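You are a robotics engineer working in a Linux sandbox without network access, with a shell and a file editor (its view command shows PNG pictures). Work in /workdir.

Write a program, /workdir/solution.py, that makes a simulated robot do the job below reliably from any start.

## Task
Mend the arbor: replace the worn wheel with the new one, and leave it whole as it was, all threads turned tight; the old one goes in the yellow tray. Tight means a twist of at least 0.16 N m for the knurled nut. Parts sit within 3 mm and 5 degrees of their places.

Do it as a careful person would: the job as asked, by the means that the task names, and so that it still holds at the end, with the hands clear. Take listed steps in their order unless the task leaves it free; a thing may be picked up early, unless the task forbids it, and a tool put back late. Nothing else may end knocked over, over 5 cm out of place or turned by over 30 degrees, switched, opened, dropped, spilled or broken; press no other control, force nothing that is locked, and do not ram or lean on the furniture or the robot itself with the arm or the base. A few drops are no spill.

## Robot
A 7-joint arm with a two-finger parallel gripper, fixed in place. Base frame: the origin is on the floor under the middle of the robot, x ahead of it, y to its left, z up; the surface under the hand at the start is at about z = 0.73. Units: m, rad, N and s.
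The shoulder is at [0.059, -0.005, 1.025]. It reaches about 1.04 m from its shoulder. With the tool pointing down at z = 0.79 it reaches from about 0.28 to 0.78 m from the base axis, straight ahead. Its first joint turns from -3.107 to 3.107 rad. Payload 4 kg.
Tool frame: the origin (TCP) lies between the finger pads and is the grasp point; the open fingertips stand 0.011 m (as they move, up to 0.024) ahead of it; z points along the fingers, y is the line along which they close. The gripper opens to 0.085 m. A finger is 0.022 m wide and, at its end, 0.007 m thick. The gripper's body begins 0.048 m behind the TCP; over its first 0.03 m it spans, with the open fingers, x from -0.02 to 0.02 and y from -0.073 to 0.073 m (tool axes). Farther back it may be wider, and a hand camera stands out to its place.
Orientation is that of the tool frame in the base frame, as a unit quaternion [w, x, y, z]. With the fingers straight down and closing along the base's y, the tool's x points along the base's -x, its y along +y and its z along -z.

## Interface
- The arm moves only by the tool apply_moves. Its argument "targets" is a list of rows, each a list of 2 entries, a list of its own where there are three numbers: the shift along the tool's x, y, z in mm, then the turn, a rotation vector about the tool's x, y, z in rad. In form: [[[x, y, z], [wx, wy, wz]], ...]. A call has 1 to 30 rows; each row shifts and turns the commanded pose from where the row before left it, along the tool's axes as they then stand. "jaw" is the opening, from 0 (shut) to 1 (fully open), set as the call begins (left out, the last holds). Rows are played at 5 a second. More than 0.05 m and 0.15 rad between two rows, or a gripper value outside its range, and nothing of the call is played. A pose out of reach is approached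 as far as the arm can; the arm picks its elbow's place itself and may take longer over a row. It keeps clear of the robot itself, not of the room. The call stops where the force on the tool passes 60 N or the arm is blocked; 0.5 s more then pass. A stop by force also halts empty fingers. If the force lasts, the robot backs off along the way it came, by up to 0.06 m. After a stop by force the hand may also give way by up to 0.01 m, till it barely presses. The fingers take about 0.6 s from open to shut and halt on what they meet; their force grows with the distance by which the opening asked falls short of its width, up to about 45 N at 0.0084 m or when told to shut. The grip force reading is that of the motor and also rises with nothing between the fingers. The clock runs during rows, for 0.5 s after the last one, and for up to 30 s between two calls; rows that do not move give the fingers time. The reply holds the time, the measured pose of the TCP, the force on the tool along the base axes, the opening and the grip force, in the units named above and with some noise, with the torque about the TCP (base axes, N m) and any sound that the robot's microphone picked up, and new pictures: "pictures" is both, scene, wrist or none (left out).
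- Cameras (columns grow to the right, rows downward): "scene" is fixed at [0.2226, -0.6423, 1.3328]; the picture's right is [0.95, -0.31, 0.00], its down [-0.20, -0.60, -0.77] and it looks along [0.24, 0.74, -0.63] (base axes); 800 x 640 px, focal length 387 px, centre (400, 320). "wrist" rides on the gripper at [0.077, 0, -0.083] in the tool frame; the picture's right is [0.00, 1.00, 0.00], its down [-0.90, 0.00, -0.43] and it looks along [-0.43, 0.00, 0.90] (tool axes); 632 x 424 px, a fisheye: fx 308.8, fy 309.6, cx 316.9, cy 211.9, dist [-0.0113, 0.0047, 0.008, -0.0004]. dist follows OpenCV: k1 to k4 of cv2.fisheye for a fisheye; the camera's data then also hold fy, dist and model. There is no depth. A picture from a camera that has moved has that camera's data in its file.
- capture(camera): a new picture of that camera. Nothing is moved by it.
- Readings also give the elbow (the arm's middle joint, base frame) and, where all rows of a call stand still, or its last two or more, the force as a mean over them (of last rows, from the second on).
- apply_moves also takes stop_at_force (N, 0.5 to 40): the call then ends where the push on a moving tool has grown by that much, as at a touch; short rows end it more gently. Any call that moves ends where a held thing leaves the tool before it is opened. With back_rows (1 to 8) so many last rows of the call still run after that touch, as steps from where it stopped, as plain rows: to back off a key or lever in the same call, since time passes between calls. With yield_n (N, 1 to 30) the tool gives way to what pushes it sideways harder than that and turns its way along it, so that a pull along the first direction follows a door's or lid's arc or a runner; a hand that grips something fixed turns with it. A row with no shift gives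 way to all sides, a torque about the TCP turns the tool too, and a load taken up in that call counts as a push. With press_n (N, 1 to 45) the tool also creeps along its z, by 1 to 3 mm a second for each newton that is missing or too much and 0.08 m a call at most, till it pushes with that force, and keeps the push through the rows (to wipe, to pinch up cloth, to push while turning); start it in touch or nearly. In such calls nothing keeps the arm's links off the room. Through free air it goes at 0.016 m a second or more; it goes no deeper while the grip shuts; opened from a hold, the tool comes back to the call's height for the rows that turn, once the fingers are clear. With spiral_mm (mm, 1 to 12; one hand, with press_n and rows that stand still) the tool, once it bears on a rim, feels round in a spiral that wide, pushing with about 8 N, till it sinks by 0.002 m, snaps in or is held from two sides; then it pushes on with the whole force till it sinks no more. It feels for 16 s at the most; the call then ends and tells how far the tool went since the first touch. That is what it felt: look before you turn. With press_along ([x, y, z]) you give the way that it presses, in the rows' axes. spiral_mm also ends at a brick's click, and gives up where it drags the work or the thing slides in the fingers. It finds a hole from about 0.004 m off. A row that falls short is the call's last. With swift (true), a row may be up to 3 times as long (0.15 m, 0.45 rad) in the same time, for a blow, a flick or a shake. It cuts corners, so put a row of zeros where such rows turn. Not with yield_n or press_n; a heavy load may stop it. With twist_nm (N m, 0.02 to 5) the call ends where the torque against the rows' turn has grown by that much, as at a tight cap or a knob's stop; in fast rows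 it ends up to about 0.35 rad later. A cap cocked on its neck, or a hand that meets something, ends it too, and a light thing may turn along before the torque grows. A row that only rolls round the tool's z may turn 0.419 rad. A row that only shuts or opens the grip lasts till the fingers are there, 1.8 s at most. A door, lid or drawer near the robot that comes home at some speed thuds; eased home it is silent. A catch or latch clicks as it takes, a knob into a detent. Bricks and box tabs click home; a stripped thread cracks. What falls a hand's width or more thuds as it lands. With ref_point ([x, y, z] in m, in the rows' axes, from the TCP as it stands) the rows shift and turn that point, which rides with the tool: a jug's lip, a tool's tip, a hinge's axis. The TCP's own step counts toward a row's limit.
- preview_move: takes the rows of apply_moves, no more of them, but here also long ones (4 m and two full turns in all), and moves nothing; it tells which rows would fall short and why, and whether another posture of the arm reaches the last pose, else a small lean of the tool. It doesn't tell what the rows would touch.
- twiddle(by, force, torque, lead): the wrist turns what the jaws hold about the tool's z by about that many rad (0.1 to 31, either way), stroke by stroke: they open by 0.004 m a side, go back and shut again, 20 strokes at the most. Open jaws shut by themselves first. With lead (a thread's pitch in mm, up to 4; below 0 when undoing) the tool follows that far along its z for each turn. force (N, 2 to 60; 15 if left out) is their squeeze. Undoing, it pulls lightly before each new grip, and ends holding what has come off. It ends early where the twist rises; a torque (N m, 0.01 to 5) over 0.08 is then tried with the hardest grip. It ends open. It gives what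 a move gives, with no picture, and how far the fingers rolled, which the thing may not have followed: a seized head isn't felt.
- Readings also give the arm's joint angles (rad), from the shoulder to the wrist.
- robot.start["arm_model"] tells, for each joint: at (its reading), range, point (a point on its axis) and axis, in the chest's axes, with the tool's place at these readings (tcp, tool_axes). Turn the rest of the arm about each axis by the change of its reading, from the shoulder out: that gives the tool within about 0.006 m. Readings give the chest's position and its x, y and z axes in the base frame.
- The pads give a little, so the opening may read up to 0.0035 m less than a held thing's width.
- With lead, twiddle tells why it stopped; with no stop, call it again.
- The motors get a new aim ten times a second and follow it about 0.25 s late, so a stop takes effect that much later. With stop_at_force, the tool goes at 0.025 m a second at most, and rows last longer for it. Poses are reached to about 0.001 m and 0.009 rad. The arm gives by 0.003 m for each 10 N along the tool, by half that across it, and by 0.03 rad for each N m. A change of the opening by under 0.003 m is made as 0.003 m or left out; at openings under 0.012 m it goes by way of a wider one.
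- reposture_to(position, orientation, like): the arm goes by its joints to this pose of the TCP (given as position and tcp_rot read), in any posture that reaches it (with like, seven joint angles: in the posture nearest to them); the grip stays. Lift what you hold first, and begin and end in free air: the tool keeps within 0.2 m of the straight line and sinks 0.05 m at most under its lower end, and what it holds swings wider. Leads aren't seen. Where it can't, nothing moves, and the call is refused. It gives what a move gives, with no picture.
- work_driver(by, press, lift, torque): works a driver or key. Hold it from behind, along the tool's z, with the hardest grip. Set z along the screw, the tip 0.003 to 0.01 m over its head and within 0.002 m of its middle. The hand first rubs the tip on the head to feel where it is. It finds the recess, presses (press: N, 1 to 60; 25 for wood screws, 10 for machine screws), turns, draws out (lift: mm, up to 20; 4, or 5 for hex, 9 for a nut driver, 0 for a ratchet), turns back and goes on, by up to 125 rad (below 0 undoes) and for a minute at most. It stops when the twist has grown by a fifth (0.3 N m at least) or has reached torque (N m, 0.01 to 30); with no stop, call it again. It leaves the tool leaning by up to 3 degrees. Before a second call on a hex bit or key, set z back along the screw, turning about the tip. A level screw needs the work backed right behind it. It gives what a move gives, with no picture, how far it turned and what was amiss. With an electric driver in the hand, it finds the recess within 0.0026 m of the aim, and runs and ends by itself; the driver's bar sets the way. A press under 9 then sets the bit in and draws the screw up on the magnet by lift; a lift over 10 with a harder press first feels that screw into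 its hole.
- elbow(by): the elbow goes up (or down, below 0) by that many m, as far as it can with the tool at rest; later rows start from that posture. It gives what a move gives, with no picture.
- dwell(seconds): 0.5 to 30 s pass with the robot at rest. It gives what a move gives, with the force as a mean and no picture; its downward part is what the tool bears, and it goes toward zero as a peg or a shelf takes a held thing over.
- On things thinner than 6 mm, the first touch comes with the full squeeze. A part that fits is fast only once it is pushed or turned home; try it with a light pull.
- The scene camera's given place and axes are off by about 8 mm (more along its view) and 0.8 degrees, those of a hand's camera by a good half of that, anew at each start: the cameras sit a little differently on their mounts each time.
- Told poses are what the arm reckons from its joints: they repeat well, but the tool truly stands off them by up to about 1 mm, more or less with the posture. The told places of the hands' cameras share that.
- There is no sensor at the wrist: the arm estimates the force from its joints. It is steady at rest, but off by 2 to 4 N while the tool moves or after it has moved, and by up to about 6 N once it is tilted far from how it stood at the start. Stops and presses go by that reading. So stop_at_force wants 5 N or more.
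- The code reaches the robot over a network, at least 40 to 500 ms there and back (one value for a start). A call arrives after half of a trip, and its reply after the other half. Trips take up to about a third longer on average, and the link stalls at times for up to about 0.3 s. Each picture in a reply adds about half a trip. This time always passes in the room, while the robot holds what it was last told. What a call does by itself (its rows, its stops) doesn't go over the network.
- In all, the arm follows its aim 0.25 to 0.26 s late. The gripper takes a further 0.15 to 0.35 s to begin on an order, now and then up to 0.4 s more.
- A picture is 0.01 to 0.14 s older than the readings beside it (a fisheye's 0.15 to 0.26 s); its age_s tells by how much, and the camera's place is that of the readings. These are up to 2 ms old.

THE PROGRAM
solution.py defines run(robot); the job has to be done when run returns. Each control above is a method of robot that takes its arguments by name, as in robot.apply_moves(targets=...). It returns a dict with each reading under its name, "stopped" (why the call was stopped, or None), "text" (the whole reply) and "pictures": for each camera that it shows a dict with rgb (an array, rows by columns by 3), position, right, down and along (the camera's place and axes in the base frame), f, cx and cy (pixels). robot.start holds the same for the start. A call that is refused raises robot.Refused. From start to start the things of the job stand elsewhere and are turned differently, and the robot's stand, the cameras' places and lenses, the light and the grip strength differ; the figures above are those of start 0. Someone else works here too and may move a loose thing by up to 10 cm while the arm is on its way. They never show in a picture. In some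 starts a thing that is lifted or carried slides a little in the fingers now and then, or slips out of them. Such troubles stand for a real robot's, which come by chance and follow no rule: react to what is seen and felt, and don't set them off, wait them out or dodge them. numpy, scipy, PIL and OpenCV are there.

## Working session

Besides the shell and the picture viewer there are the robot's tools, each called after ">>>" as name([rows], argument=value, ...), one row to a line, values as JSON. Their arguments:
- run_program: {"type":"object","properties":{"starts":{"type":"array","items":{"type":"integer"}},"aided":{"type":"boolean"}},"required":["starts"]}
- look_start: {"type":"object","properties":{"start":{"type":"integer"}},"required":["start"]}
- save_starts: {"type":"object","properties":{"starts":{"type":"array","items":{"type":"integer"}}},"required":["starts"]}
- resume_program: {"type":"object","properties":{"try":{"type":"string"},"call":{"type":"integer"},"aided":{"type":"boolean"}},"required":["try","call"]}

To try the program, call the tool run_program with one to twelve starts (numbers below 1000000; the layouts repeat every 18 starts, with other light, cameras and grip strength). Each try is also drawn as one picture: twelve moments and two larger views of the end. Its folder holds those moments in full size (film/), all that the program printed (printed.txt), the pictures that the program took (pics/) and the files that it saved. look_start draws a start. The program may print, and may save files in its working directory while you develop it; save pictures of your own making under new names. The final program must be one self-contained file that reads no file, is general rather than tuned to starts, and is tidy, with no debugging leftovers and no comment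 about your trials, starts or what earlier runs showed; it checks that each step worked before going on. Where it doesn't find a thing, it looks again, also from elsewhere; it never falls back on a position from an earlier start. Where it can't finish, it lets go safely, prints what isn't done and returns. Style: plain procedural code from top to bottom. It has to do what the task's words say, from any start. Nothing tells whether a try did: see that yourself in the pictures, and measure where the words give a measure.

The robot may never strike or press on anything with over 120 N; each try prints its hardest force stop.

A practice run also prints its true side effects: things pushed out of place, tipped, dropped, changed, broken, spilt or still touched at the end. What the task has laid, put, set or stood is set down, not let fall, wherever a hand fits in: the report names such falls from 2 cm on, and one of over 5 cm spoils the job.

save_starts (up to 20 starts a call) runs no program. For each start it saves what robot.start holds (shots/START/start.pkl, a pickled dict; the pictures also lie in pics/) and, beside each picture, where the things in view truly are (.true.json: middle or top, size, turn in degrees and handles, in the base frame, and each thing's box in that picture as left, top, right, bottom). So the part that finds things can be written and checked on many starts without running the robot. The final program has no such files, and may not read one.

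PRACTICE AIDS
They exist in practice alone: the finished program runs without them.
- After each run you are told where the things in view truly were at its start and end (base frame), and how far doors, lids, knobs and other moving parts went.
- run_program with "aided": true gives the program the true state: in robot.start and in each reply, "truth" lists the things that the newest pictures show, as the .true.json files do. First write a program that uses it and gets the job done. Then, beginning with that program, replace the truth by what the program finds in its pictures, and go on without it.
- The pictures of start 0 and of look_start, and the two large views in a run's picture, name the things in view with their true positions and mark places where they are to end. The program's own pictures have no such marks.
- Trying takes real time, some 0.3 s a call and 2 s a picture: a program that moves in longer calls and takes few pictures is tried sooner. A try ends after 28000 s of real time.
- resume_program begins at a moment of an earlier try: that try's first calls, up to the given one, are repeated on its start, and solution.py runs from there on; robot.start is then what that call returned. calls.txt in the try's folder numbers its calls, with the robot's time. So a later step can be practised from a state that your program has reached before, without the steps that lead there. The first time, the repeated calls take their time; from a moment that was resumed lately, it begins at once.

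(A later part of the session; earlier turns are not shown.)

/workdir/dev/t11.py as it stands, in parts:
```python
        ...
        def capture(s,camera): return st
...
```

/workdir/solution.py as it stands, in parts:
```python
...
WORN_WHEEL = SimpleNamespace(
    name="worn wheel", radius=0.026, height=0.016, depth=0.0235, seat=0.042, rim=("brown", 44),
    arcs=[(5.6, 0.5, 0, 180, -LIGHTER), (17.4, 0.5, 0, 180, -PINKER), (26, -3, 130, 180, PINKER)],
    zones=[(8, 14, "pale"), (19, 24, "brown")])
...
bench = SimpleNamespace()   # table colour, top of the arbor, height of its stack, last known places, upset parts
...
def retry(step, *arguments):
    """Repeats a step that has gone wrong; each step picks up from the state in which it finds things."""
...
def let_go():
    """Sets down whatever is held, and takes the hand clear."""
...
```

```bash
cd /workdir/dev; sed -n 420,962p main.py
```

```text
def shows_flat_face(picture, place):
    """Tells the flange's evenly lit underside from its dome, which mirrors the room."""
    x, y = np.mgrid[-14:15, -14:15] / 1000
    ring = np.stack([x, y, 0 * x], -1)[np.abs(np.hypot(x, y) - 0.011) < 0.003]
    light = np.log(sample(picture, project(picture, place + ring[None], hand.mount))[0, :, 1] + 8)
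    slope = ring + UP
    return np.std(light - slope @ np.linalg.lstsq(slope, light, rcond=None)[0]) < 0.075


def search(name, spot):
    """Looks where the thing was last seen, then all over the table; returns its place and a picture from above it."""
    near, far = safe_height() + 0.03, safe_height() + 0.13
    views = [(place, far) for place in SURVEY]
    if name in bench.places:
        views = [(bench.places[name], near), (bench.places[name], far)] + views
    for place, z in views:
        for _ in range(4):
            picture = look(np.array(place[:2]), z)
            found = spot(picture)
            if found is None:
                break
            if z == near and distance(found, place) < 0.02:
                bench.places[name] = found
                return found, picture
            place, z = found, near
    raise Mishap(f"the {name} is nowhere to be seen")


def arc_points(arcs):
    """Rows of radius, height, angle and contrast weights, spread along the arcs."""
    points = []
    for radius, height, first, last, contrast in arcs:
        count = max(6, int(np.radians(last - first) * max(radius, 6) / 1.5))
        for angle in np.radians(first + (last - first) * (np.arange(count) + 0.5) / count):
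            points += [[radius / 1000, height / 1000, side * angle, *contrast] for side in (1, -1)]
    return np.array(points)


def axis_of(state):
    return np.array([state[3], state[4], 1.0]) / np.linalg.norm([state[3], state[4], 1.0])


def outline(picture, points, state, turn=0.0, grow=1.0):
    """Pixels of a part's arcs; state holds its place (3 numbers), its slope (2) and the camera's mount (6)."""
    axis = axis_of(state)
    across = np.cross(axis, picture["position"] - state[:3])
    across /= np.linalg.norm(across)
    radius, height, angle = grow * points[:, 0:1], points[:, 1:2], points[:, 2:3] + turn
    rim = radius * (np.cos(angle) * np.cross(across, axis) + np.sin(angle) * across)
    return project(picture, state[:3] + height * axis + rim, state[5:])


def trace_edges(picture, points, state, span, slack):
    """Finds the edges within span pixels of the outline, after sliding that by up to slack pixels."""
    pixels = outline(picture, points, state)
    normals = (outline(picture, points, state, turn=0.01) - pixels)[:, ::-1] * [1, -1]
    normals /= np.linalg.norm(normals, axis=1, keepdims=True)
    normals *= np.sign(((outline(picture, points, state, grow=1.01) - pixels) * normals).sum(1, keepdims=True))

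    def contrast(places):
        step = sample(picture, places - normals[:, None]) - sample(picture, places + normals[:, None])
        return (step * points[:, None, 3:]).sum(-1)

    slides = np.mgrid[-slack:slack + 1, -slack:slack + 1].reshape(2, -1).T
    merit = np.tanh(contrast(pixels[:, None] + slides) / 25).mean(0)
    pixels = pixels + slides[np.argmax(merit)]
    span = min(span, round(np.ptp(pixels, axis=0).max() / 10))
    steps = np.arange(-span, span + 0.01, 0.25)
    profile = contrast(pixels[:, None] + steps[:, None] * normals[:, None])
    peak, strength = steps[profile.argmax(1)], profile.max(1)
    share = np.maximum(profile - 0.7 * strength[:, None], 0) * (np.abs(steps - peak[:, None]) < 2)
    offsets = (share * steps).sum(1) / (share.sum(1) + 1e-9)
    weights = (np.abs(peak) < span) * (strength > 4) * np.tanh(strength / 15)
    return pixels + offsets[:, None] * normals, normals, weights


def fit(part, pictures, place, axis, doubt, slack=20):
    """Fits the part's arcs to the pictures; doubt gives the uncertainty of the leading entries of the state.

    Returns the state and the share of the outline that lies on edges in the worst picture.
    """
    points, doubt = arc_points(part.arcs), np.array(doubt)
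    guess = np.r_[place, axis[:2] / axis[2], hand.mount]
    change = np.zeros(len(doubt))

    def state_of(change):
        return guess + np.pad(change * doubt, (0, len(guess) - len(doubt)))

    def misses(change):
        return np.array([((outline(picture, points, state_of(change)) - pixels) * normals).sum(1)
                         for picture, (pixels, normals, _) in zip(pictures, edges)])

    for span in (7, 4, 3, 2):
        edges = [trace_edges(picture, points, state_of(change), span, slack) for picture in pictures]
        weights = np.array([weight for _, _, weight in edges])
        change = least_squares(lambda c: np.r_[np.arcsinh(misses(c) * weights).ravel(), 2 * c], change, max_nfev=15).x
        slack = 0
    return state_of(change), ((weights > 0) * (np.abs(misses(change)) < 1.3)).mean(1).min()


def fit_lying(part, pictures, place, slack=20):
    """The place and axis of a lying part, and the quality of the fit; only the wheels show whether they lean."""
    axes, doubt = [UP], [0.01, 0.01, 0.006, 0.02, 0.02]
    if part.radius > 0.02:
        axes += [frame(yaw, lean) @ -UP for lean in (0.3, 0.75) for yaw in np.arange(6) * np.pi / 3]
        doubt[3:] = 0.2, 0.2
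    fits = [fit(part, pictures, place, axis, doubt, slack) for axis in axes]
    state, quality = max(fits, key=lambda found: found[1] - 0.2 * np.hypot(*found[0][3:5]))
    return state[:3], axis_of(state) if np.hypot(*state[3:5]) > 0.08 else UP, quality


def check_grip():
    """Measures how the held part lies in the fingers, and tells whether it could be made out."""
    part, axes = hand.part, tool_axes()
    expected_axis = -frame(attitude()[0], attitude()[1] - hand.pitch)[:, 2]
    state, quality = fit(part, [snap()], position(), expected_axis, [0.004] * 3 + [0.05] * 2)
    if quality < 0.5:
        return False
    offset, axis = axes.T @ (state[:3] - hand.reply["position"]), axes.T @ axis_of(state)
    set_held(part, offset * [1, 0, 1], np.arctan2(axis[0], -axis[2]))
    return True


# ---------------------------------------------------------------- the steps

def retry(step, *arguments):
    """Repeats a step that has gone wrong; each step picks up from the state in which it finds things."""
    for _ in range(TRIES - 1):
        try:
            return step(*arguments)
        except Mishap as mishap:
            print(f"Trying again: {mishap}.")
    return step(*arguments)


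def take_stock():
    """Makes sure that the arbor, the tray and the new wheel are all there."""
    spotters = {"arbor": spot_arbor, "tray": spot_tray, NEW_WHEEL.name: lambda picture: spot_part(picture, NEW_WHEEL)}
    for place in SURVEY:
        picture = look(np.array(place), safe_height() + 0.13)
        for name in spotters.keys() - bench.places.keys():
            found = spotters[name](picture)
            if found is not None:
                bench.places[name] = found
        if len(bench.places) == len(spotters):
            return
    raise Mishap("no sight of the " + " and the ".join(spotters.keys() - bench.places.keys()))


def measure_arbor():
    """Finds the spindle from all round, which also shows how the camera sits, and feels the nut's height."""
    top = at(search("arbor", spot_arbor)[0], TABLE + ARBOR_HEIGHT)
    pictures = [look(top[:2] + [-0.04, aside], safe_height() + 0.13) for aside in (-0.12, 0.12)]
    for turn, aside in ((-2.1, 0), (-0.8, -0.04), (0, 0), (0.8, 0.04), (2.1, 0)):
        travel(at(top, safe_height()) + frame(bearing(top)) @ [-abs(aside) / 4, -aside, 0], bearing(top) + turn)
        pictures.append(snap())
    mount_doubt = [1e-6] * 2 + [0.004] * 3 + [0.006] * 3
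    state, quality = fit(STACK, pictures, top, UP, [0.01, 0.01, 0.004] + mount_doubt, slack=28)
    if quality < 0.5:
        raise Mishap("the spindle could not be made out")
    bench.top, bench.stack = state[:3], None
    felt = stack_height()
    if abs(felt - bench.top[2]) > 0.008:
        raise Mishap("the nut is not where it was seen")
    state, _ = fit(STACK, pictures, at(state, felt), UP, [0.01, 0.01, 0.0001] + mount_doubt, slack=28)
    bench.top, hand.mount = state[:3], state[5:]


def stack_height():
    """Feels how high the parts on the spindle reach, with a fingertip on either side of it."""
    if bench.stack is None:
        rise()
        set_opening(0.018)
        travel(at(bench.top, safe_height()), np.clip(attitude()[0], *swing_limits()))
        bench.stack = lower(bench.top[2] - WORN_WHEEL.seat + FINGERTIP) - FINGERTIP
        go(position() + 0.003 * UP)
    return bench.stack


def swing_limits():
    return bearing(bench.top) - SWING, bearing(bench.top) + SWING


def seated_height(part):
    return bench.top[2] - part.seat + part.height


def is_on_spindle(part):
    return stack_height() > seated_height(part) - part.height / 2


def reach_for_stack(part, height, yaw):
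    """Puts the open fingers round the part on the spindle whose top is at that height."""
    tcp = at(bench.top, height - part.height + part.depth)
    rise()
    set_opening(2 * part.radius + 0.012)
    travel(at(tcp, height + FINGERTIP + 0.006), yaw)
    if lower(tcp[2], beyond=0.0) > tcp[2] + 0.002:
        raise Mishap(f"the fingers do not get round the {part.name}")


def unscrew(height):
    """Turns the nut off stroke by stroke, pulling lightly to feel when it is free; height is the TCP's."""
    first, last = swing_limits()
    for _ in range(14):
        grip(NUT)
        start = position()[2]
        roll(last - attitude()[0], lift=0.0045)
        if position()[2] > start + 0.003:
            return
        height = min(height + STROKE_RISE, position()[2])
        release(NUT)
        roll(first - attitude()[0])
        go(at(bench.top, height), first)
    raise Mishap("the nut does not come off")


def lift_off(part):
    height = stack_height()
    bench.stack = None
    if part is NUT:
        reach_for_stack(part, height, swing_limits()[0])
        unscrew(height - part.height + part.depth)
    else:
        reach_for_stack(part, max(height, seated_height(part)), bearing(bench.top))
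        grip(part)
    carry(part, [0, 0, part.depth - part.height])
    if go(at(position(), safe_height()), step=0.005, stop_at_force=20):
        release(part)
        raise Mishap(f"the {part.name} sticks on the spindle")


def set_down(place, floor, yaw):
    """Sets the held part down, level, on a floor of that height."""
    part = hand.part
    top = at(place, floor + part.height)
    on_the_spot = distance(top, position()) < 0.03 and abs(yaw - attitude()[0]) < 0.1
    (go if on_the_spot else travel)(top + 0.045 * UP, yaw, hand.pitch)
    if lower(top[2], beyond=0.012) > top[2] + 0.014:
        raise Mishap(f"something is in the way of the {part.name}")
    bench.places[part.name] = position()
    release(part)
    rise()


def free_place():
    """A free piece of the table near the arbor."""
    for turn in (0.0, -0.9, 0.9, -1.6, 1.6):
        view = bench.top - 0.16 * frame(bearing(bench.top) + turn)[:, 0]
        free = cv2.medianBlur(colour_map(look(view[:2], safe_height()), TABLE)["table"], 5)
        room = cv2.distanceTransform(free, cv2.DIST_L2, 5) / 1000
        room *= (distance(MAP, bench.top) > 0.135) & (np.abs(distance(MAP, hand.shoulder) - 0.49) < 0.15)
        place = best_cell(np.minimum(room, 0.07) - 0.05 * distance(MAP, view))
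        if room[cell(place)] > 0.045:
            return place
    raise Mishap("there is no free room on the table")


def turning_yaw(place):
    """The yaw at which the hand can lean far either way, clear of the arbor and of the robot itself."""
    def room(yaw):
        arm = at(place, 0.0) + np.outer(np.linspace(-0.26, 0.18, 12), frame(yaw)[:, 0])
        reach = distance(arm, hand.shoulder)
        return min(distance(arm, bench.top).min(), reach.min() - 0.2, 0.82 - reach.max(), 0.14)

    return max(bearing(place) + np.linspace(-2, 2, 41), key=lambda yaw: room(yaw) - 0.002 * abs(yaw - bearing(place)))


def park(place=None):
    place = free_place() if place is None else place
    set_down(place, TABLE, turning_yaw(place) if abs(hand.pitch) > 0.1 else attitude()[0])


def lay_in_tray():
    middle, yaw, whole = tray_outline(search("tray", spot_tray)[1])
    if not whole:
        raise Mishap("the tray is not in full view")
    set_down(middle, TRAY_FLOOR, yaw)
    bench.upset.discard(WORN_WHEEL.name)


def take_off(part):
    """Takes the part off the spindle; the worn wheel goes in the tray, the others on the table."""
    place = None
    if not hand.part and is_on_spindle(part):
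        place = None if part is WORN_WHEEL else free_place()
        lift_off(part)
    if hand.part is WORN_WHEEL:
        lay_in_tray()
    elif hand.part:
        park(place)
    if is_on_spindle(part):
        raise Mishap(f"the {part.name} is still on the spindle")


def grip_point(part, middle, yaw, lean, square=0.0):
    """Where the TCP grips the part; a hand that is not square to it takes it with the pads' lower corners."""
    along = frame(yaw, 0.6 * lean + 0.4 * square)[:, 2]
    return middle - along * (part.depth - part.height / 2) + 0.008 * abs(lean - square) * UP


def plan_grip(part, middle, axis, overview):
    """The TCP, yaw and lean that best grip the part: in reach, square to it and clear of other things."""
    colours, away = colour_map(overview, middle[2]), distance(MAP, middle) - part.radius
    raised = middle[2] - part.height / 2 > TABLE + 0.005
    level = colours["table"] | (colours["wood"] | colours["pale"] & ~colours["dim"]) * raised
    ground = max(level, colours["yellow"], colours["blue"], key=lambda mask: mask[away < 0.015].sum())
    free = cv2.morphologyEx((ground | (away < 0.003)).astype(np.uint8), cv2.MORPH_CLOSE, np.ones((5, 5)))
    room = cv2.distanceTransform(free, cv2.DIST_L2, 5)
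    pads = np.array([[x, side * (part.radius + y), 0] for x in np.linspace(-0.011, 0.011, 5)
                     for y in (0.006, 0.014) for side in (1, -1)])
    plans = []
    for yaw in bearing(middle) + np.arange(-SWING, SWING + 0.01, 0.06):
        upright = frame(yaw)
        square, askew = -np.arcsin(axis @ upright[:, 0]), abs(axis @ upright[:, 1])
        if axis[2] < 0.5:
            square, askew = 0.0, min(askew, abs(axis @ upright[:, 0]) + 0.06)
        cost = (80 * askew + abs(yaw - bearing(middle)) - min(room[cell(middle + pads @ upright.T)].min(), 10)
                + sum(10 * np.cos(yaw - failed) ** 20 for failed in bench.blocked))
        for lean in square + np.arange(-10, 11) * 0.05:
            tcp, axes = grip_point(part, middle, yaw, lean, square), frame(yaw, lean)
            body = tcp + HAND_OUTLINE @ axes.T
            fouls = body[:, 2] < np.where(distance(body, bench.top) < 0.04, bench.top[2] + 0.01, TABLE + 0.02)
            if overreach(tcp - 0.05 * axes[:, 2], axes) < 0 and overreach(tcp, axes) < 0 and not fouls.any():
                plans.append((cost + 25 * abs(lean - square), tcp, yaw, lean))
    if not plans:
        raise Mishap(f"the {part.name} lies where the hand cannot get at it")
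    return min(plans, key=lambda plan: plan[0])[1:]


def close_in(part, place, tcp, yaw, lean, width=None):
    """Comes in along the fingers and grips the part, which is at that place."""
    back = -0.045 * frame(yaw, lean)[:, 2]
    set_opening(2 * part.radius + 0.012)
    go(tcp + back, yaw, lean)
    for _ in range(2):
        if not go(tcp, yaw, lean, step=0.004, stop_at_force=7):
            break
    if position()[2] > tcp[2] + 0.003:
        bench.blocked.append(yaw)
        bench.upset.add(part.name)
        go(tcp + back, yaw, lean)
        raise Mishap(f"the fingers do not get round the {part.name}")
    grip(part, width)
    bench.blocked.clear()
    carry(part, tool_axes().T @ (place - position()) * [1, 0, 1])


def tip(part, middle, yaw, lean, by, place, width=None):
    """Grips the part and sets it down at the place, on its rim, with the hand's lean changed by that much."""
    tcp = grip_point(part, middle, yaw, lean)
    travel(tcp - 0.055 * frame(yaw, lean)[:, 2], yaw, lean)
    close_in(part, middle, tcp, yaw, lean, width)
    set_held(part, hand.offset + frame(0.0, lean + by).T @ UP * (part.height - part.radius), lean + by)
    park(place)


def turn_over():
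    """Turns the held part over on the table: on to its rim, and from there on to its other face."""
    part, place = hand.part, free_place()
    park(place)
    tip(part, at(bench.places[part.name], TABLE + part.height / 2), turning_yaw(place), -0.55, 1.55, place)
    tip(part, at(place, TABLE + part.radius), turning_yaw(place), 0.0, 0.8, place)


def lay_flat(part):
    """Tips over a part that stands on its rim; if it can be had only by its faces, it is first stood in the open."""
    place = free_place()
    for _ in range(2):
        overview = search(part.name, lambda picture: standing_outline(picture, part)[0])[1]
        found, axis = standing_outline(overview, part)
        middle = at(found, TABLE + part.radius)
        _, yaw, lean = plan_grip(part, middle, axis, overview)
        if abs(axis @ frame(yaw)[:, 1]) < 0.7:
            return tip(part, middle, yaw, lean, 0.8 if lean < 0.25 else -0.8, place)
        tip(part, middle, yaw, lean, -lean, place, width=part.height)


def pick_up(part):
    """Finds the part wherever it lies, takes a second look from just above it and grips it."""
    try:
        found, overview = search(part.name, lambda picture: spot_part(picture, part))
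    except Mishap:
        if part.name not in bench.upset:
            raise
        lay_flat(part)
        found, overview = search(part.name, lambda picture: spot_part(picture, part))
    pictures, place = [overview], at(found, TABLE + 0.004 + part.height)
    for _ in range(4):
        place, axis, quality = fit_lying(part, pictures, place)
        if quality < 0.5:
            raise Mishap(f"the {part.name} is not where it was seen")
        tcp, yaw, lean = plan_grip(part, place - axis * part.height / 2, axis, overview)
        if len(pictures) > 1 and np.abs(np.subtract(attitude(), (yaw, lean))).max() < 0.3:
            break
        travel(tcp - 0.055 * frame(yaw, lean)[:, 2], yaw, lean)
        pictures.append(snap())
    close_in(part, place, tcp, yaw, lean)
    axis = tool_axes().T @ axis
    hand.pitch = np.arctan2(axis[0], -axis[2])
    go(position() - 0.045 * tool_axes()[:, 2])
    if part is FLANGE and part.name in bench.upset and shows_flat_face(pictures[-1], place):
        turn_over()
        raise Mishap("the flange lay upside down")


def slide_on():
    """Slides the held part down the spindle; the nut is turned until its thread has caught."""
    part = hand.part
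    rest = seated_height(part) + (THREAD_LENGTH if part is NUT else 0.0)
    above = at(bench.top, bench.top[2] + part.height + 0.007)
    travel(at(above, safe_height()), bearing(above) + np.pi / 2 - 2 * hand.pitch, hand.pitch)
    if not check_grip():
        bench.upset.add(part.name)
        park()
        raise Mishap(f"the {part.name} has shifted in the fingers")
    go(above, attitude()[0], hand.pitch)
    go(above, attitude()[0], hand.pitch)
    bench.stack = None
    if lower(rest) > rest + 0.003:
        play([STILL] * 2, press_n=10, spiral_mm=6)
        if lower(rest) > rest + 0.003:
            park()
            raise Mishap(f"the {part.name} does not go on the spindle")
    if part is NUT:
        set_opening(0.0)
        go(position() - 0.0025 * UP, swing_limits()[0], hand.pitch, twist_nm=1.0)
        start = position()
        go(start + 0.004 * UP)
        if position()[2] > start[2] + 0.0025 or start[2] < rest - THREAD_LENGTH / 2:
            if part.name in bench.upset:
                turn_over()
            raise Mishap("the nut's thread has not caught")
        go(position() - 0.003 * UP)
    release(part)


def put_on(part):
    """Puts the part on the spindle and feels that it sits there."""
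    highest = seated_height(part) + (THREAD_LENGTH if part is NUT else 0.0) + 0.002
    if hand.part and abs(hand.pitch) > 0.6:
        park()
    if not hand.part and not is_on_spindle(part):
        pick_up(part)
    if hand.part:
        slide_on()
    if not is_on_spindle(part):
        raise Mishap(f"the {part.name} is not on the spindle")
    if stack_height() > highest:
        lift_off(part)
        park()
        raise Mishap(f"the {part.name} did not sit right")


def tighten():
    """Runs the nut down, then turns it on slowly; the twist shows as the change of torque on letting go."""
    first, last = swing_limits()
    reach_for_stack(NUT, stack_height(), last)
    bench.stack, height, twist = None, position()[2], 0.0
    for _ in range(14):
        grip(NUT)
        if roll(first + 0.8 - attitude()[0], lift=-0.8 * STROKE_RISE, twist_nm=0.25):
            torques = []
            for angle in (-0.4, -0.18, -0.18):
                roll(angle, step=0.04)
                torques.append(hand.reply["wrist_torque"][2])
            release(NUT)
            twist = max(torques) - hand.reply["wrist_torque"][2]
            if twist > TIGHT:
                break
        else:
            release(NUT)
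            height = max(height - 0.8 * STROKE_RISE, bench.top[2] - NUT.height + NUT.depth)
        roll(last - attitude()[0])
        go(at(bench.top, height), last)
    if twist <= TIGHT:
        raise Mishap("the nut does not come tight")
    if abs(stack_height() - bench.top[2]) > 0.002:
        raise Mishap("the nut does not sit at its old height")


def stow_worn_wheel(fallen_will_do):
    """Looks into the tray, and fetches the worn wheel if it is not there or has not been set down properly."""
    for _ in range(2):
        if hand.part:
            lay_in_tray()
        middle, picture = search("tray", spot_tray)
        found = spot_part(picture, WORN_WHEEL)
        if found is not None and (fallen_will_do or WORN_WHEEL.name not in bench.upset):
            across, along, _ = np.abs(at(found - middle, 0) @ frame(tray_outline(picture)[1]))
            if np.all([along, across] < TRAY_SIZE / 2 - 0.02):
                return
        pick_up(WORN_WHEEL)
    raise Mishap("the worn wheel is not in the tray")


def let_go():
    """Sets down whatever is held, and takes the hand clear."""
    try:
        if hand.part:
            park()
    except Mishap:
        if hand.part:
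            go(at(position(), TABLE), step=0.003, stop_at_force=7)
    set_held(None)
    set_opening(hand.reply["width"] + 0.012)
    rise()
    go(position() + 0.08 * UP - 0.1 * frame(bearing(position()))[:, 0])


def run(robot):
    joints = np.array(robot.start["arm_model"]["point"]) + robot.start["chest position"]
    hand.robot, hand.reply, hand.shoulder, hand.mount = robot, robot.start, at(joints[0], joints[1, 2]), np.zeros(6)
    hand.aim = 0.0, 0.0
    set_held(None)
    bench.tint, bench.top, bench.stack = None, np.array([0, 0, TABLE + ARBOR_HEIGHT]), None
    bench.places, bench.upset, bench.blocked = {}, set(), []
    steps = [
        ("get ready", straighten),
        ("find the things", take_stock),
        ("measure the arbor", measure_arbor),
        ("take the nut off", take_off, NUT),
        ("take the flange off", take_off, FLANGE),
        ("take the worn wheel off", take_off, WORN_WHEEL),
        ("put the worn wheel in the tray", stow_worn_wheel, True),
        ("put the new wheel on", put_on, NEW_WHEEL),
        ("put the flange on", put_on, FLANGE),
        ("put the nut on", put_on, NUT),
        ("tighten the nut", tighten),
        ("check the tray", stow_worn_wheel, False),
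    ]
    try:
        while steps:
            retry(*steps[0][1:])
            steps.pop(0)
        print("Done: the new wheel is on, the nut is tight and the worn wheel is in the tray.")
    except (Mishap, robot.Refused) as reason:
        print(f"Stopped: {reason}. Not done: " + ", ".join(step[0] for step in steps) + ".")
    try:
        let_go()
    except (Mishap, robot.Refused) as reason:
        print(f"The hand could not be taken clear: {reason}.")
```

```bash
cd /workdir/dev; cat resume.py; cat build.sh; cat devlog.py; cat t9.py; cat jj.py; ls /workdir /workdir/* | head -120
```

```text
# usage: resume.py RUN CALL body.py  -> solution.py that restores the state of that moment and runs body(robot)
import sys, subprocess
from tr import *
d,L=rd(sys.argv[1]); n=int(sys.argv[2])
fn=[e for e in L if e['kind']=='fn' and e['n']<=n][-1]
call=[e for e in L if e['kind']=='call' and e['n']==n][0]
places={}
for e in L:
    if e['kind']=='call' and e['n']<=n:
        for k,t in truth(e['reply']).items():
            key={'knurled nut':'nut','arbor flange':'flange','worn wheel':'worn wheel','new wheel':'new wheel','yellow tray':'tray'}.get(k)
            if key: places[key]=list(t.get('centre',t.get('top')))[:2]
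pre=f'''
def _restore(robot):
    hand.robot, hand.reply, hand.shoulder, hand.mount = robot, robot.start, np.array([0.059,0,1.025]), np.array({fn['mount'].tolist()})
    hand.aim = attitude()
    part = {{p.name:p for p in (NUT,FLANGE,WORN_WHEEL,NEW_WHEEL)}}.get({call['part']!r})
    set_held(part, {fn['offset'].tolist()} if part else (0,0,0), {float(fn['pitch'])} if part else 0.0)
    bench.tint, bench.top, bench.stack = {tuple(float(x) for x in fn['tint'])}, np.array({fn['top'].tolist()}), None
    bench.upset = set()
    bench.places, bench.blocked = {{k:np.array(v) for k,v in {places}.items()}}, []
def _run(robot):
    _restore(robot); body(robot)
'''
open('/tmp/extra.py','w').write(pre+open(sys.argv[3]).read())
subprocess.run(['/workdir/dev/build.sh','/tmp/extra.py'])
#!/bin/bash
cd /workdir/dev; cat main.py devlog.py "$@" > ../solution.py; python3 -c "import ast;ast.parse(open('/workdir/solution.py').read())"


# ---------------------------------------------------------------- DEV
import pickle as _pk, traceback as _tb, sys as _sys
_LOG = []
_N = SimpleNamespace(call=0)
def _slim(v):
    if isinstance(v, dict): return {k: _slim(x) for k, x in v.items() if k not in ("rgb", "image")}
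    if isinstance(v, (list, tuple)): return [_slim(x) for x in v]
    if isinstance(v, SimpleNamespace): return v.name
    if callable(v): return getattr(v, "__name__", "fn")
    return v
class _Proxy:
    def __init__(self, robot): self._r = robot; self.start = robot.start; self.Refused = robot.Refused
    def __getattr__(self, name):
        def call(**kw):
            chain = []; f = _sys._getframe(1)
            while f:
                if f.f_code.co_name in _FUNCS: chain.append(f.f_code.co_name)
                f = f.f_back
            r = getattr(self._r, name)(**kw); _N.call += 1
            for p in (r.get("pictures") or {}).values(): p["call"] = _N.call
            _LOG.append(dict(kind="call", n=_N.call, name=name, kw=kw, reply=_slim(dict(r)), chain=chain[::-1], part=_slim(getattr(hand, "part", None))))
            return r
        return call
_FUNCS = {k for k, v in list(globals().items()) if callable(v) and getattr(v, "__globals__", None) is globals() and not k.startswith("_")}
def _wrap(name):
    f = globals()[name]
    def g(*a, **k):
        try: out = f(*a, **k)
        except Mishap as e:
            _LOG.append(dict(kind="mishap", name=name, n=_N.call, text=str(e))); raise
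        _LOG.append(dict(kind="fn", name=name, n=_N.call, args=_slim(a), kw=k, out=_slim(out), mount=hand.mount.copy(), tint=bench.tint, top=bench.top.copy(), offset=hand.offset.copy(), pitch=hand.pitch))
        return out
    globals()[name] = g
for _n in ("fit", "spot_part", "spot_arbor", "tray_outline", "check_grip", "plan_grip", "stack_height", "lower", "take_off", "put_on", "tighten", "stow_worn_wheel", "measure_arbor", "snap", "set_down", "take_stock", "standing_outline", "shows_flat_face", "tip"):
    _wrap(_n)
_run = run
def run(robot):
    try:
        _run(_Proxy(robot))
        if "_after" in globals(): _after(hand.robot)
    except Exception:
        print(_tb.format_exc()[-1500:])
    finally:
        _pk.dump(_LOG, open("log.pkl", "wb"))
# summary of a batch: final tilts, mishaps, where slipped parts landed, twist
from vv import *
for dd in sorted(glob.glob(f'/workdir/runs/{sys.argv[1]}_start*')):
    d,L=rd(dd.split('/')[-1]); T={}; out=[]; pend=[]; last=None; tw=[]; seen=set()
    for i,e in enumerate(L):
        if e['kind']=='call':
            t=truth(e['reply']) if e['name']=='capture' else {}; T.update(t)
            for k in list(pend):
                if k in t: out.append(f"->{k}{t[k]['centre']}/{t[k]['tilt']}"); pend.remove(k)
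            if e['name']!='capture': last=e
            if 'tighten' in e['chain'] and e['name']=='apply_moves' and e['chain'][-2]=='roll' and len(e['kw']['targets']) in(6,12) and 'twist_nm' not in e['kw'] and e['reply']['width']<.03: tw.append(e['reply']['wrist_torque'][2])
        if e['kind']=='mishap' and e['n'] not in seen:
            seen.add(e['n']); out.append(f"[{e['n']} {e['text'][:40]}]")
            if 'slipped' in e['text']:
                pend.append([k for k,p in NAMES.items() if p.name==last['part']][0]); out.append(f"at{R(last['reply']['position'],3)} {'>'.join(last['chain'][2:-2])}")
    print(dd[-9:],'tilts',[T[k]['tilt'] for k in NAMES if k in T],'Tz',tw[-3:],*out)
from tr import *
from scipy.spatial.transform import Rotation as Ro
def show(e):
    r=e['reply']; w,x,y,z=r['tcp_rot']; A=Ro.from_quat([x,y,z,w]).as_matrix(); W=np.array(r['position'])-0.3095*A[:,2]-[0.059,0,1.025]
    t=[l for l in r['text'].split('\n') if l.startswith(('out of','stopped','heard'))]
    print(e['n'],'>'.join(c for c in e['chain'][2:] if c not in('retry','play'))[-50:],R(r['joint angles'],2),'p',R(r['position'],2),'wr %.2f'%(np.hypot(*W[:2])),'yaw %.2f'%np.arctan2(A[0,1],-A[1,1]),' '.join(t)[:130])
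d,L=rd(sys.argv[1])
for e in L:
    if int(sys.argv[2])<=e['n']<=int(sys.argv[3]):
        if e['kind']=='call' and 'joint angles' in e['reply']: show(e)
        if e['kind']=='mishap': print('  !!',e['text'])
/workdir/solution.py

/workdir:
dev
pics
runs
shots
solution.py
start0

/workdir/dev:
base.py
base2.py
build.sh
cal0.py
col.py
devlog.py
ed.py
jj.py
lg.py
main.py
main_v1.py
main_v2.py
main_v3.py
mont.py
pj.py
resume.py
t1.py
t10.py
t11.py
t12.py
t13.py
t14.py
t15.py
t2.py
t3.py
t4.py
t5.py
t6.py
t7.py
t8.py
t9.py
tr.py
v1.py
v2.py
vis0.py
vv.py

/workdir/pics:

/workdir/runs:
002_start0
003_start0
004_start0
005_start0
006_start0
007_start18
007_start19
007_start22
007_start27
007_start33
007_start35
008_start36
008_start40
008_start45
009_start36
009_start37
009_start38
009_start40
009_start45
009_start53
010_start38
011_start38
012_start54
012_start55
012_start56
012_start57
012_start58
012_start59
012_start60
012_start61
012_start62
012_start63
012_start64
012_start65
016_start1003
016_start1009
016_start1012
016_start1021
016_start1022
016_start1023
016_start1024
016_start1039
016_start1042
016_start1044
016_start14
016_start8
017_start56
018_start2000
018_start2001
018_start2002
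018_start2003
018_start2004
018_start2005
018_start2006
018_start2007
018_start2008
018_start2009
018_start2010
018_start2011
019_start2003
020_start1003
020_start1009
020_start1012
020_start1021
020_start1022
020_start1023
020_start1024
020_start1039
020_start1042
```

```bash
cd /workdir/dev; python3 tr.py 028_start3018 125 150 2>&1 | cut -c1-220 | tail -50
```

```text
125 271s >take_off>lift_off>reach_for_stack>set_opening x1 {'jaw': 0.753} p[0.4903, -0.007, 0.9004] F[2.0, 2.0, 1.0] Tz-0.07 w0.0648 
126 272s un>take_off>lift_off>reach_for_stack>travel>go x2  p[0.4895, -0.0058, 0.9007] F[2.0, 1.0, 1.0] Tz0.01 w0.0648 
127 273s un>take_off>lift_off>reach_for_stack>travel>go x2  p[0.4888, -0.0058, 0.869] F[1.0, 2.0, 1.0] Tz0.01 w0.0648 
128 276s run>take_off>lift_off>reach_for_stack>lower>go x9 {'stop_at_force': 7} p[0.489, -0.0061, 0.846] F[0.0, 1.0, 0.0] Tz-0.03 w0.0648 
129 278s run>take_off>lift_off>grip>set_opening x1 {'jaw': 0.0} p[0.4893, -0.0057, 0.8459] F[-0.0, 2.0, 0.0] Tz-0.1 w0.0508 
130 279s run>take_off>lift_off>carry>set_opening x1 {'jaw': 0.551} p[0.4893, -0.0057, 0.8459] F[-0.0, 2.0, 0.0] Tz-0.1 w0.0508 
131 282s run>take_off>lift_off>go x12 {'stop_at_force': 20} p[0.4892, -0.0055, 0.8999] F[0.0, 1.0, -1.0] Tz-0.08 w0.0508 
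132 284s run>take_off>lay_in_tray>search>look>travel>go x7  p[0.5247, -0.1171, 0.9168] F[3.0, 2.0, 1.0] Tz-0.04 w0.0468 stopped in row 4: the held thing left the tool; the commanded pose is 
133 286s run>take_off>lay_in_tray>search>look>travel>go x4 {'jaw': 0.0} p[0.5247, -0.1172, 0.9168] F[3.0, 2.0, 1.0] Tz-0.05 w0.0 
   !! take_off: the worn wheel slipped out of the fingers
134 287s ake_off>is_on_spindle>stack_height>set_opening x1 {'jaw': 0.212} p[0.5247, -0.1171, 0.9168] F[3.0, 2.0, 1.0] Tz-0.04 w0.018 
135 289s >take_off>is_on_spindle>stack_height>travel>go x5  p[0.4896, -0.0054, 0.9006] F[1.0, 0.0, -1.0] Tz0.05 w0.018 
136 294s n>take_off>is_on_spindle>stack_height>lower>go x21 {'stop_at_force': 7} p[0.4903, -0.006, 0.8467] F[1.0, 1.0, 2.0] Tz0.02 w0.018 stopped in row 20: the force on the tool changed by as much as was ask
137 295s run>take_off>is_on_spindle>stack_height>go x2  p[0.4901, -0.006, 0.85] F[-1.0, 1.0, 2.0] Tz-0.1 w0.018 
   stack_height 0.8225
   stack_height 0.8225
   take_off None
138 296s run>stow_worn_wheel>search>look>rise>go x3  p[0.4898, -0.0058, 0.9003] F[3.0, 1.0, 0.0] Tz-0.18 w0.018 
139 298s run>stow_worn_wheel>search>look>set_opening x1 {'jaw': 1.0} p[0.4897, -0.0058, 0.9001] F[3.0, 1.0, 0.0] Tz-0.18 w0.0852 
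140 300s run>stow_worn_wheel>search>look>travel>go x8  p[0.5658, -0.2025, 0.9315] F[0.0, 3.0, 2.0] Tz-0.16 w0.0852 
141 SNAP run>stow_worn_wheel>search>look>snap new wh[0.564, 0.207, 0.747]/0 arbor [0.424, -0.21, 0.736]/0 knurle[0.424, 0.16, 0.737]/0 worn w[0.53, -0.066, 0.755]/50
   tray_outline [array([ 0.60600877, -0.2257804 ]), np.float64(-0.039978175861778986), np.True_]
   spot_part None
142 303s >stow_worn_wheel>pick_up>search>look>travel>go x5  p[0.4811, -0.1055, 0.9299] F[-0.0, 2.0, 0.0] Tz0.02 w0.0852 
143 SNAP run>stow_worn_wheel>pick_up>search>look>snap new wh[0.564, 0.207, 0.747]/0 arbor [0.424, -0.21, 0.736]/0 knurle[0.424, 0.16, 0.737]/0 worn w[0.53, -0.066, 0.755]/50
   fit worn wheel n1 [0.5334, -0.0655, 0.751, 0.0244, -0.1247] q0.38
   spot_part None
144 305s >stow_worn_wheel>pick_up>search>look>travel>go x4  p[0.4819, -0.1064, 1.0314] F[0.0, 2.0, 0.0] Tz0.07 w0.0852 
145 SNAP run>stow_worn_wheel>pick_up>search>look>snap new wh[0.564, 0.207, 0.747]/0 arbor [0.424, -0.21, 0.736]/0 knurle[0.424, 0.16, 0.737]/0 worn w[0.53, -0.066, 0.755]/50
   fit worn wheel n1 [0.5351, -0.0664, 0.75, 0.0395, -0.1026] q0.34
   spot_part None
146 308s >stow_worn_wheel>pick_up>search>look>travel>go x6  p[0.5757, 0.0002, 1.0303] F[0.0, 2.0, -0.0] Tz-0.04 w0.0852 
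147 SNAP run>stow_worn_wheel>pick_up>search>look>snap new wh[0.564, 0.207, 0.747]/0 arbor [0.424, -0.21, 0.736]/0 knurle[0.424, 0.16, 0.737]/0 worn w[0.53, -0.066, 0.755]/50
   fit worn wheel n1 [0.5337, -0.0704, 0.7501, 0.0664, 0.1506] q0.50
   spot_part None
148 311s >stow_worn_wheel>pick_up>search>look>travel>go x8  p[0.5803, 0.2408, 1.031] F[2.0, 0.0, -0.0] Tz0.01 w0.0852 
149 SNAP run>stow_worn_wheel>pick_up>search>look>snap new wh[0.564, 0.207, 0.747]/0 arbor [0.424, -0.21, 0.736]/0 knurle[0.424, 0.16, 0.737]/0 worn w[0.53, -0.066, 0.755]/50
   spot_part None
150 315s >stow_worn_wheel>pick_up>search>look>travel>go x15  p[0.5798, -0.2417, 1.0301] F[0.0, 1.0, 1.0] Tz-0.11 w0.0852 
```

```bash
cd /workdir/dev; cat > /tmp/body.py <<'EOF'
def body(robot):
    bench.upset.add(WORN_WHEEL.name)
    retry(stow_worn_wheel, True)
    robot.capture(camera="scene")
    let_go()
EOF
python3 resume.py 028_start3018 140 /tmp/body.py; tail -20 ../solution.py
```

```text
    except Exception:
        print(_tb.format_exc()[-1500:])
    finally:
        _pk.dump(_LOG, open("log.pkl", "wb"))

def _restore(robot):
    hand.robot, hand.reply, hand.shoulder, hand.mount = robot, robot.start, np.array([0.059,0,1.025]), np.array([0.001983129516145253, 0.0003918046531901825, 0.0003118325591710258, 0.003303822717467739, 0.0005276182862322437, 0.0042071838767019695])
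    hand.aim = attitude()
    part = {p.name:p for p in (NUT,FLANGE,WORN_WHEEL,NEW_WHEEL)}.get(None)
    set_held(part, [0.0, 0.0, 0.0] if part else (0,0,0), 0.0 if part else 0.0)
    bench.tint, bench.top, bench.stack = (-0.12093162536621094, -0.19456100463867188), np.array([0.48947420887167203, -0.00596795575321115, 0.8644944462946317]), None
    bench.upset = set()
    bench.places, bench.blocked = {k:np.array(v) for k,v in {'new wheel': [0.564, 0.207], 'flange': [0.424, -0.21], 'nut': [0.424, 0.16], 'worn wheel': [0.53, -0.066], 'tray': [0.605, -0.225]}.items()}, []
def _run(robot):
    _restore(robot); body(robot)
def body(robot):
    bench.upset.add(WORN_WHEEL.name)
    retry(stow_worn_wheel, True)
    robot.capture(camera="scene")
    let_go()
```

>>> resume_program(try="028_start3018", call=140, aided=true)

```text
start 3018: the program ran to its end; ended at 465 s after 104 calls; force stops 0; side effects: none; picture: runs/029_start3018/film.png
truly, at the start (base frame, m): arbor middle [0.489, -0.005, 0.796], turned -109.0 degrees; new wheel middle [0.564, 0.207, 0.747], turned 133.0 degrees; arbor flange middle [0.489, -0.005, 0.844], turned -109.0 degrees; knurled nut middle [0.489, -0.005, 0.857], turned -109.0 degrees; worn wheel middle [0.489, -0.005, 0.83], turned -109.0 degrees; tray top [0.605, -0.225, 0.734], turned -92.0 degrees; yellow tray middle [0.605, -0.225, 0.745], turned -92.0 degrees
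truly, at the end (base frame, m): arbor middle [0.489, -0.005, 0.796], turned -109.0 degrees; arbor flange middle [0.489, -0.005, 0.816], turned -109.0 degrees; new wheel middle [0.564, 0.207, 0.747], turned 133.0 degrees; arbor flange middle [0.424, -0.21, 0.736], turned -108.0 degrees; knurled nut middle [0.424, 0.16, 0.737], turned -107.0 degrees; worn wheel middle [0.606, -0.226, 0.742], turned -80.0 degrees; tray top [0.606, -0.225, 0.734], turned -92.0 degrees; yellow tray middle [0.606, -0.225, 0.745], turned -92.0 degrees
Trying again: the worn wheel is nowhere to be seen.
Trying again: the worn wheel slipped out of the fingers.
```

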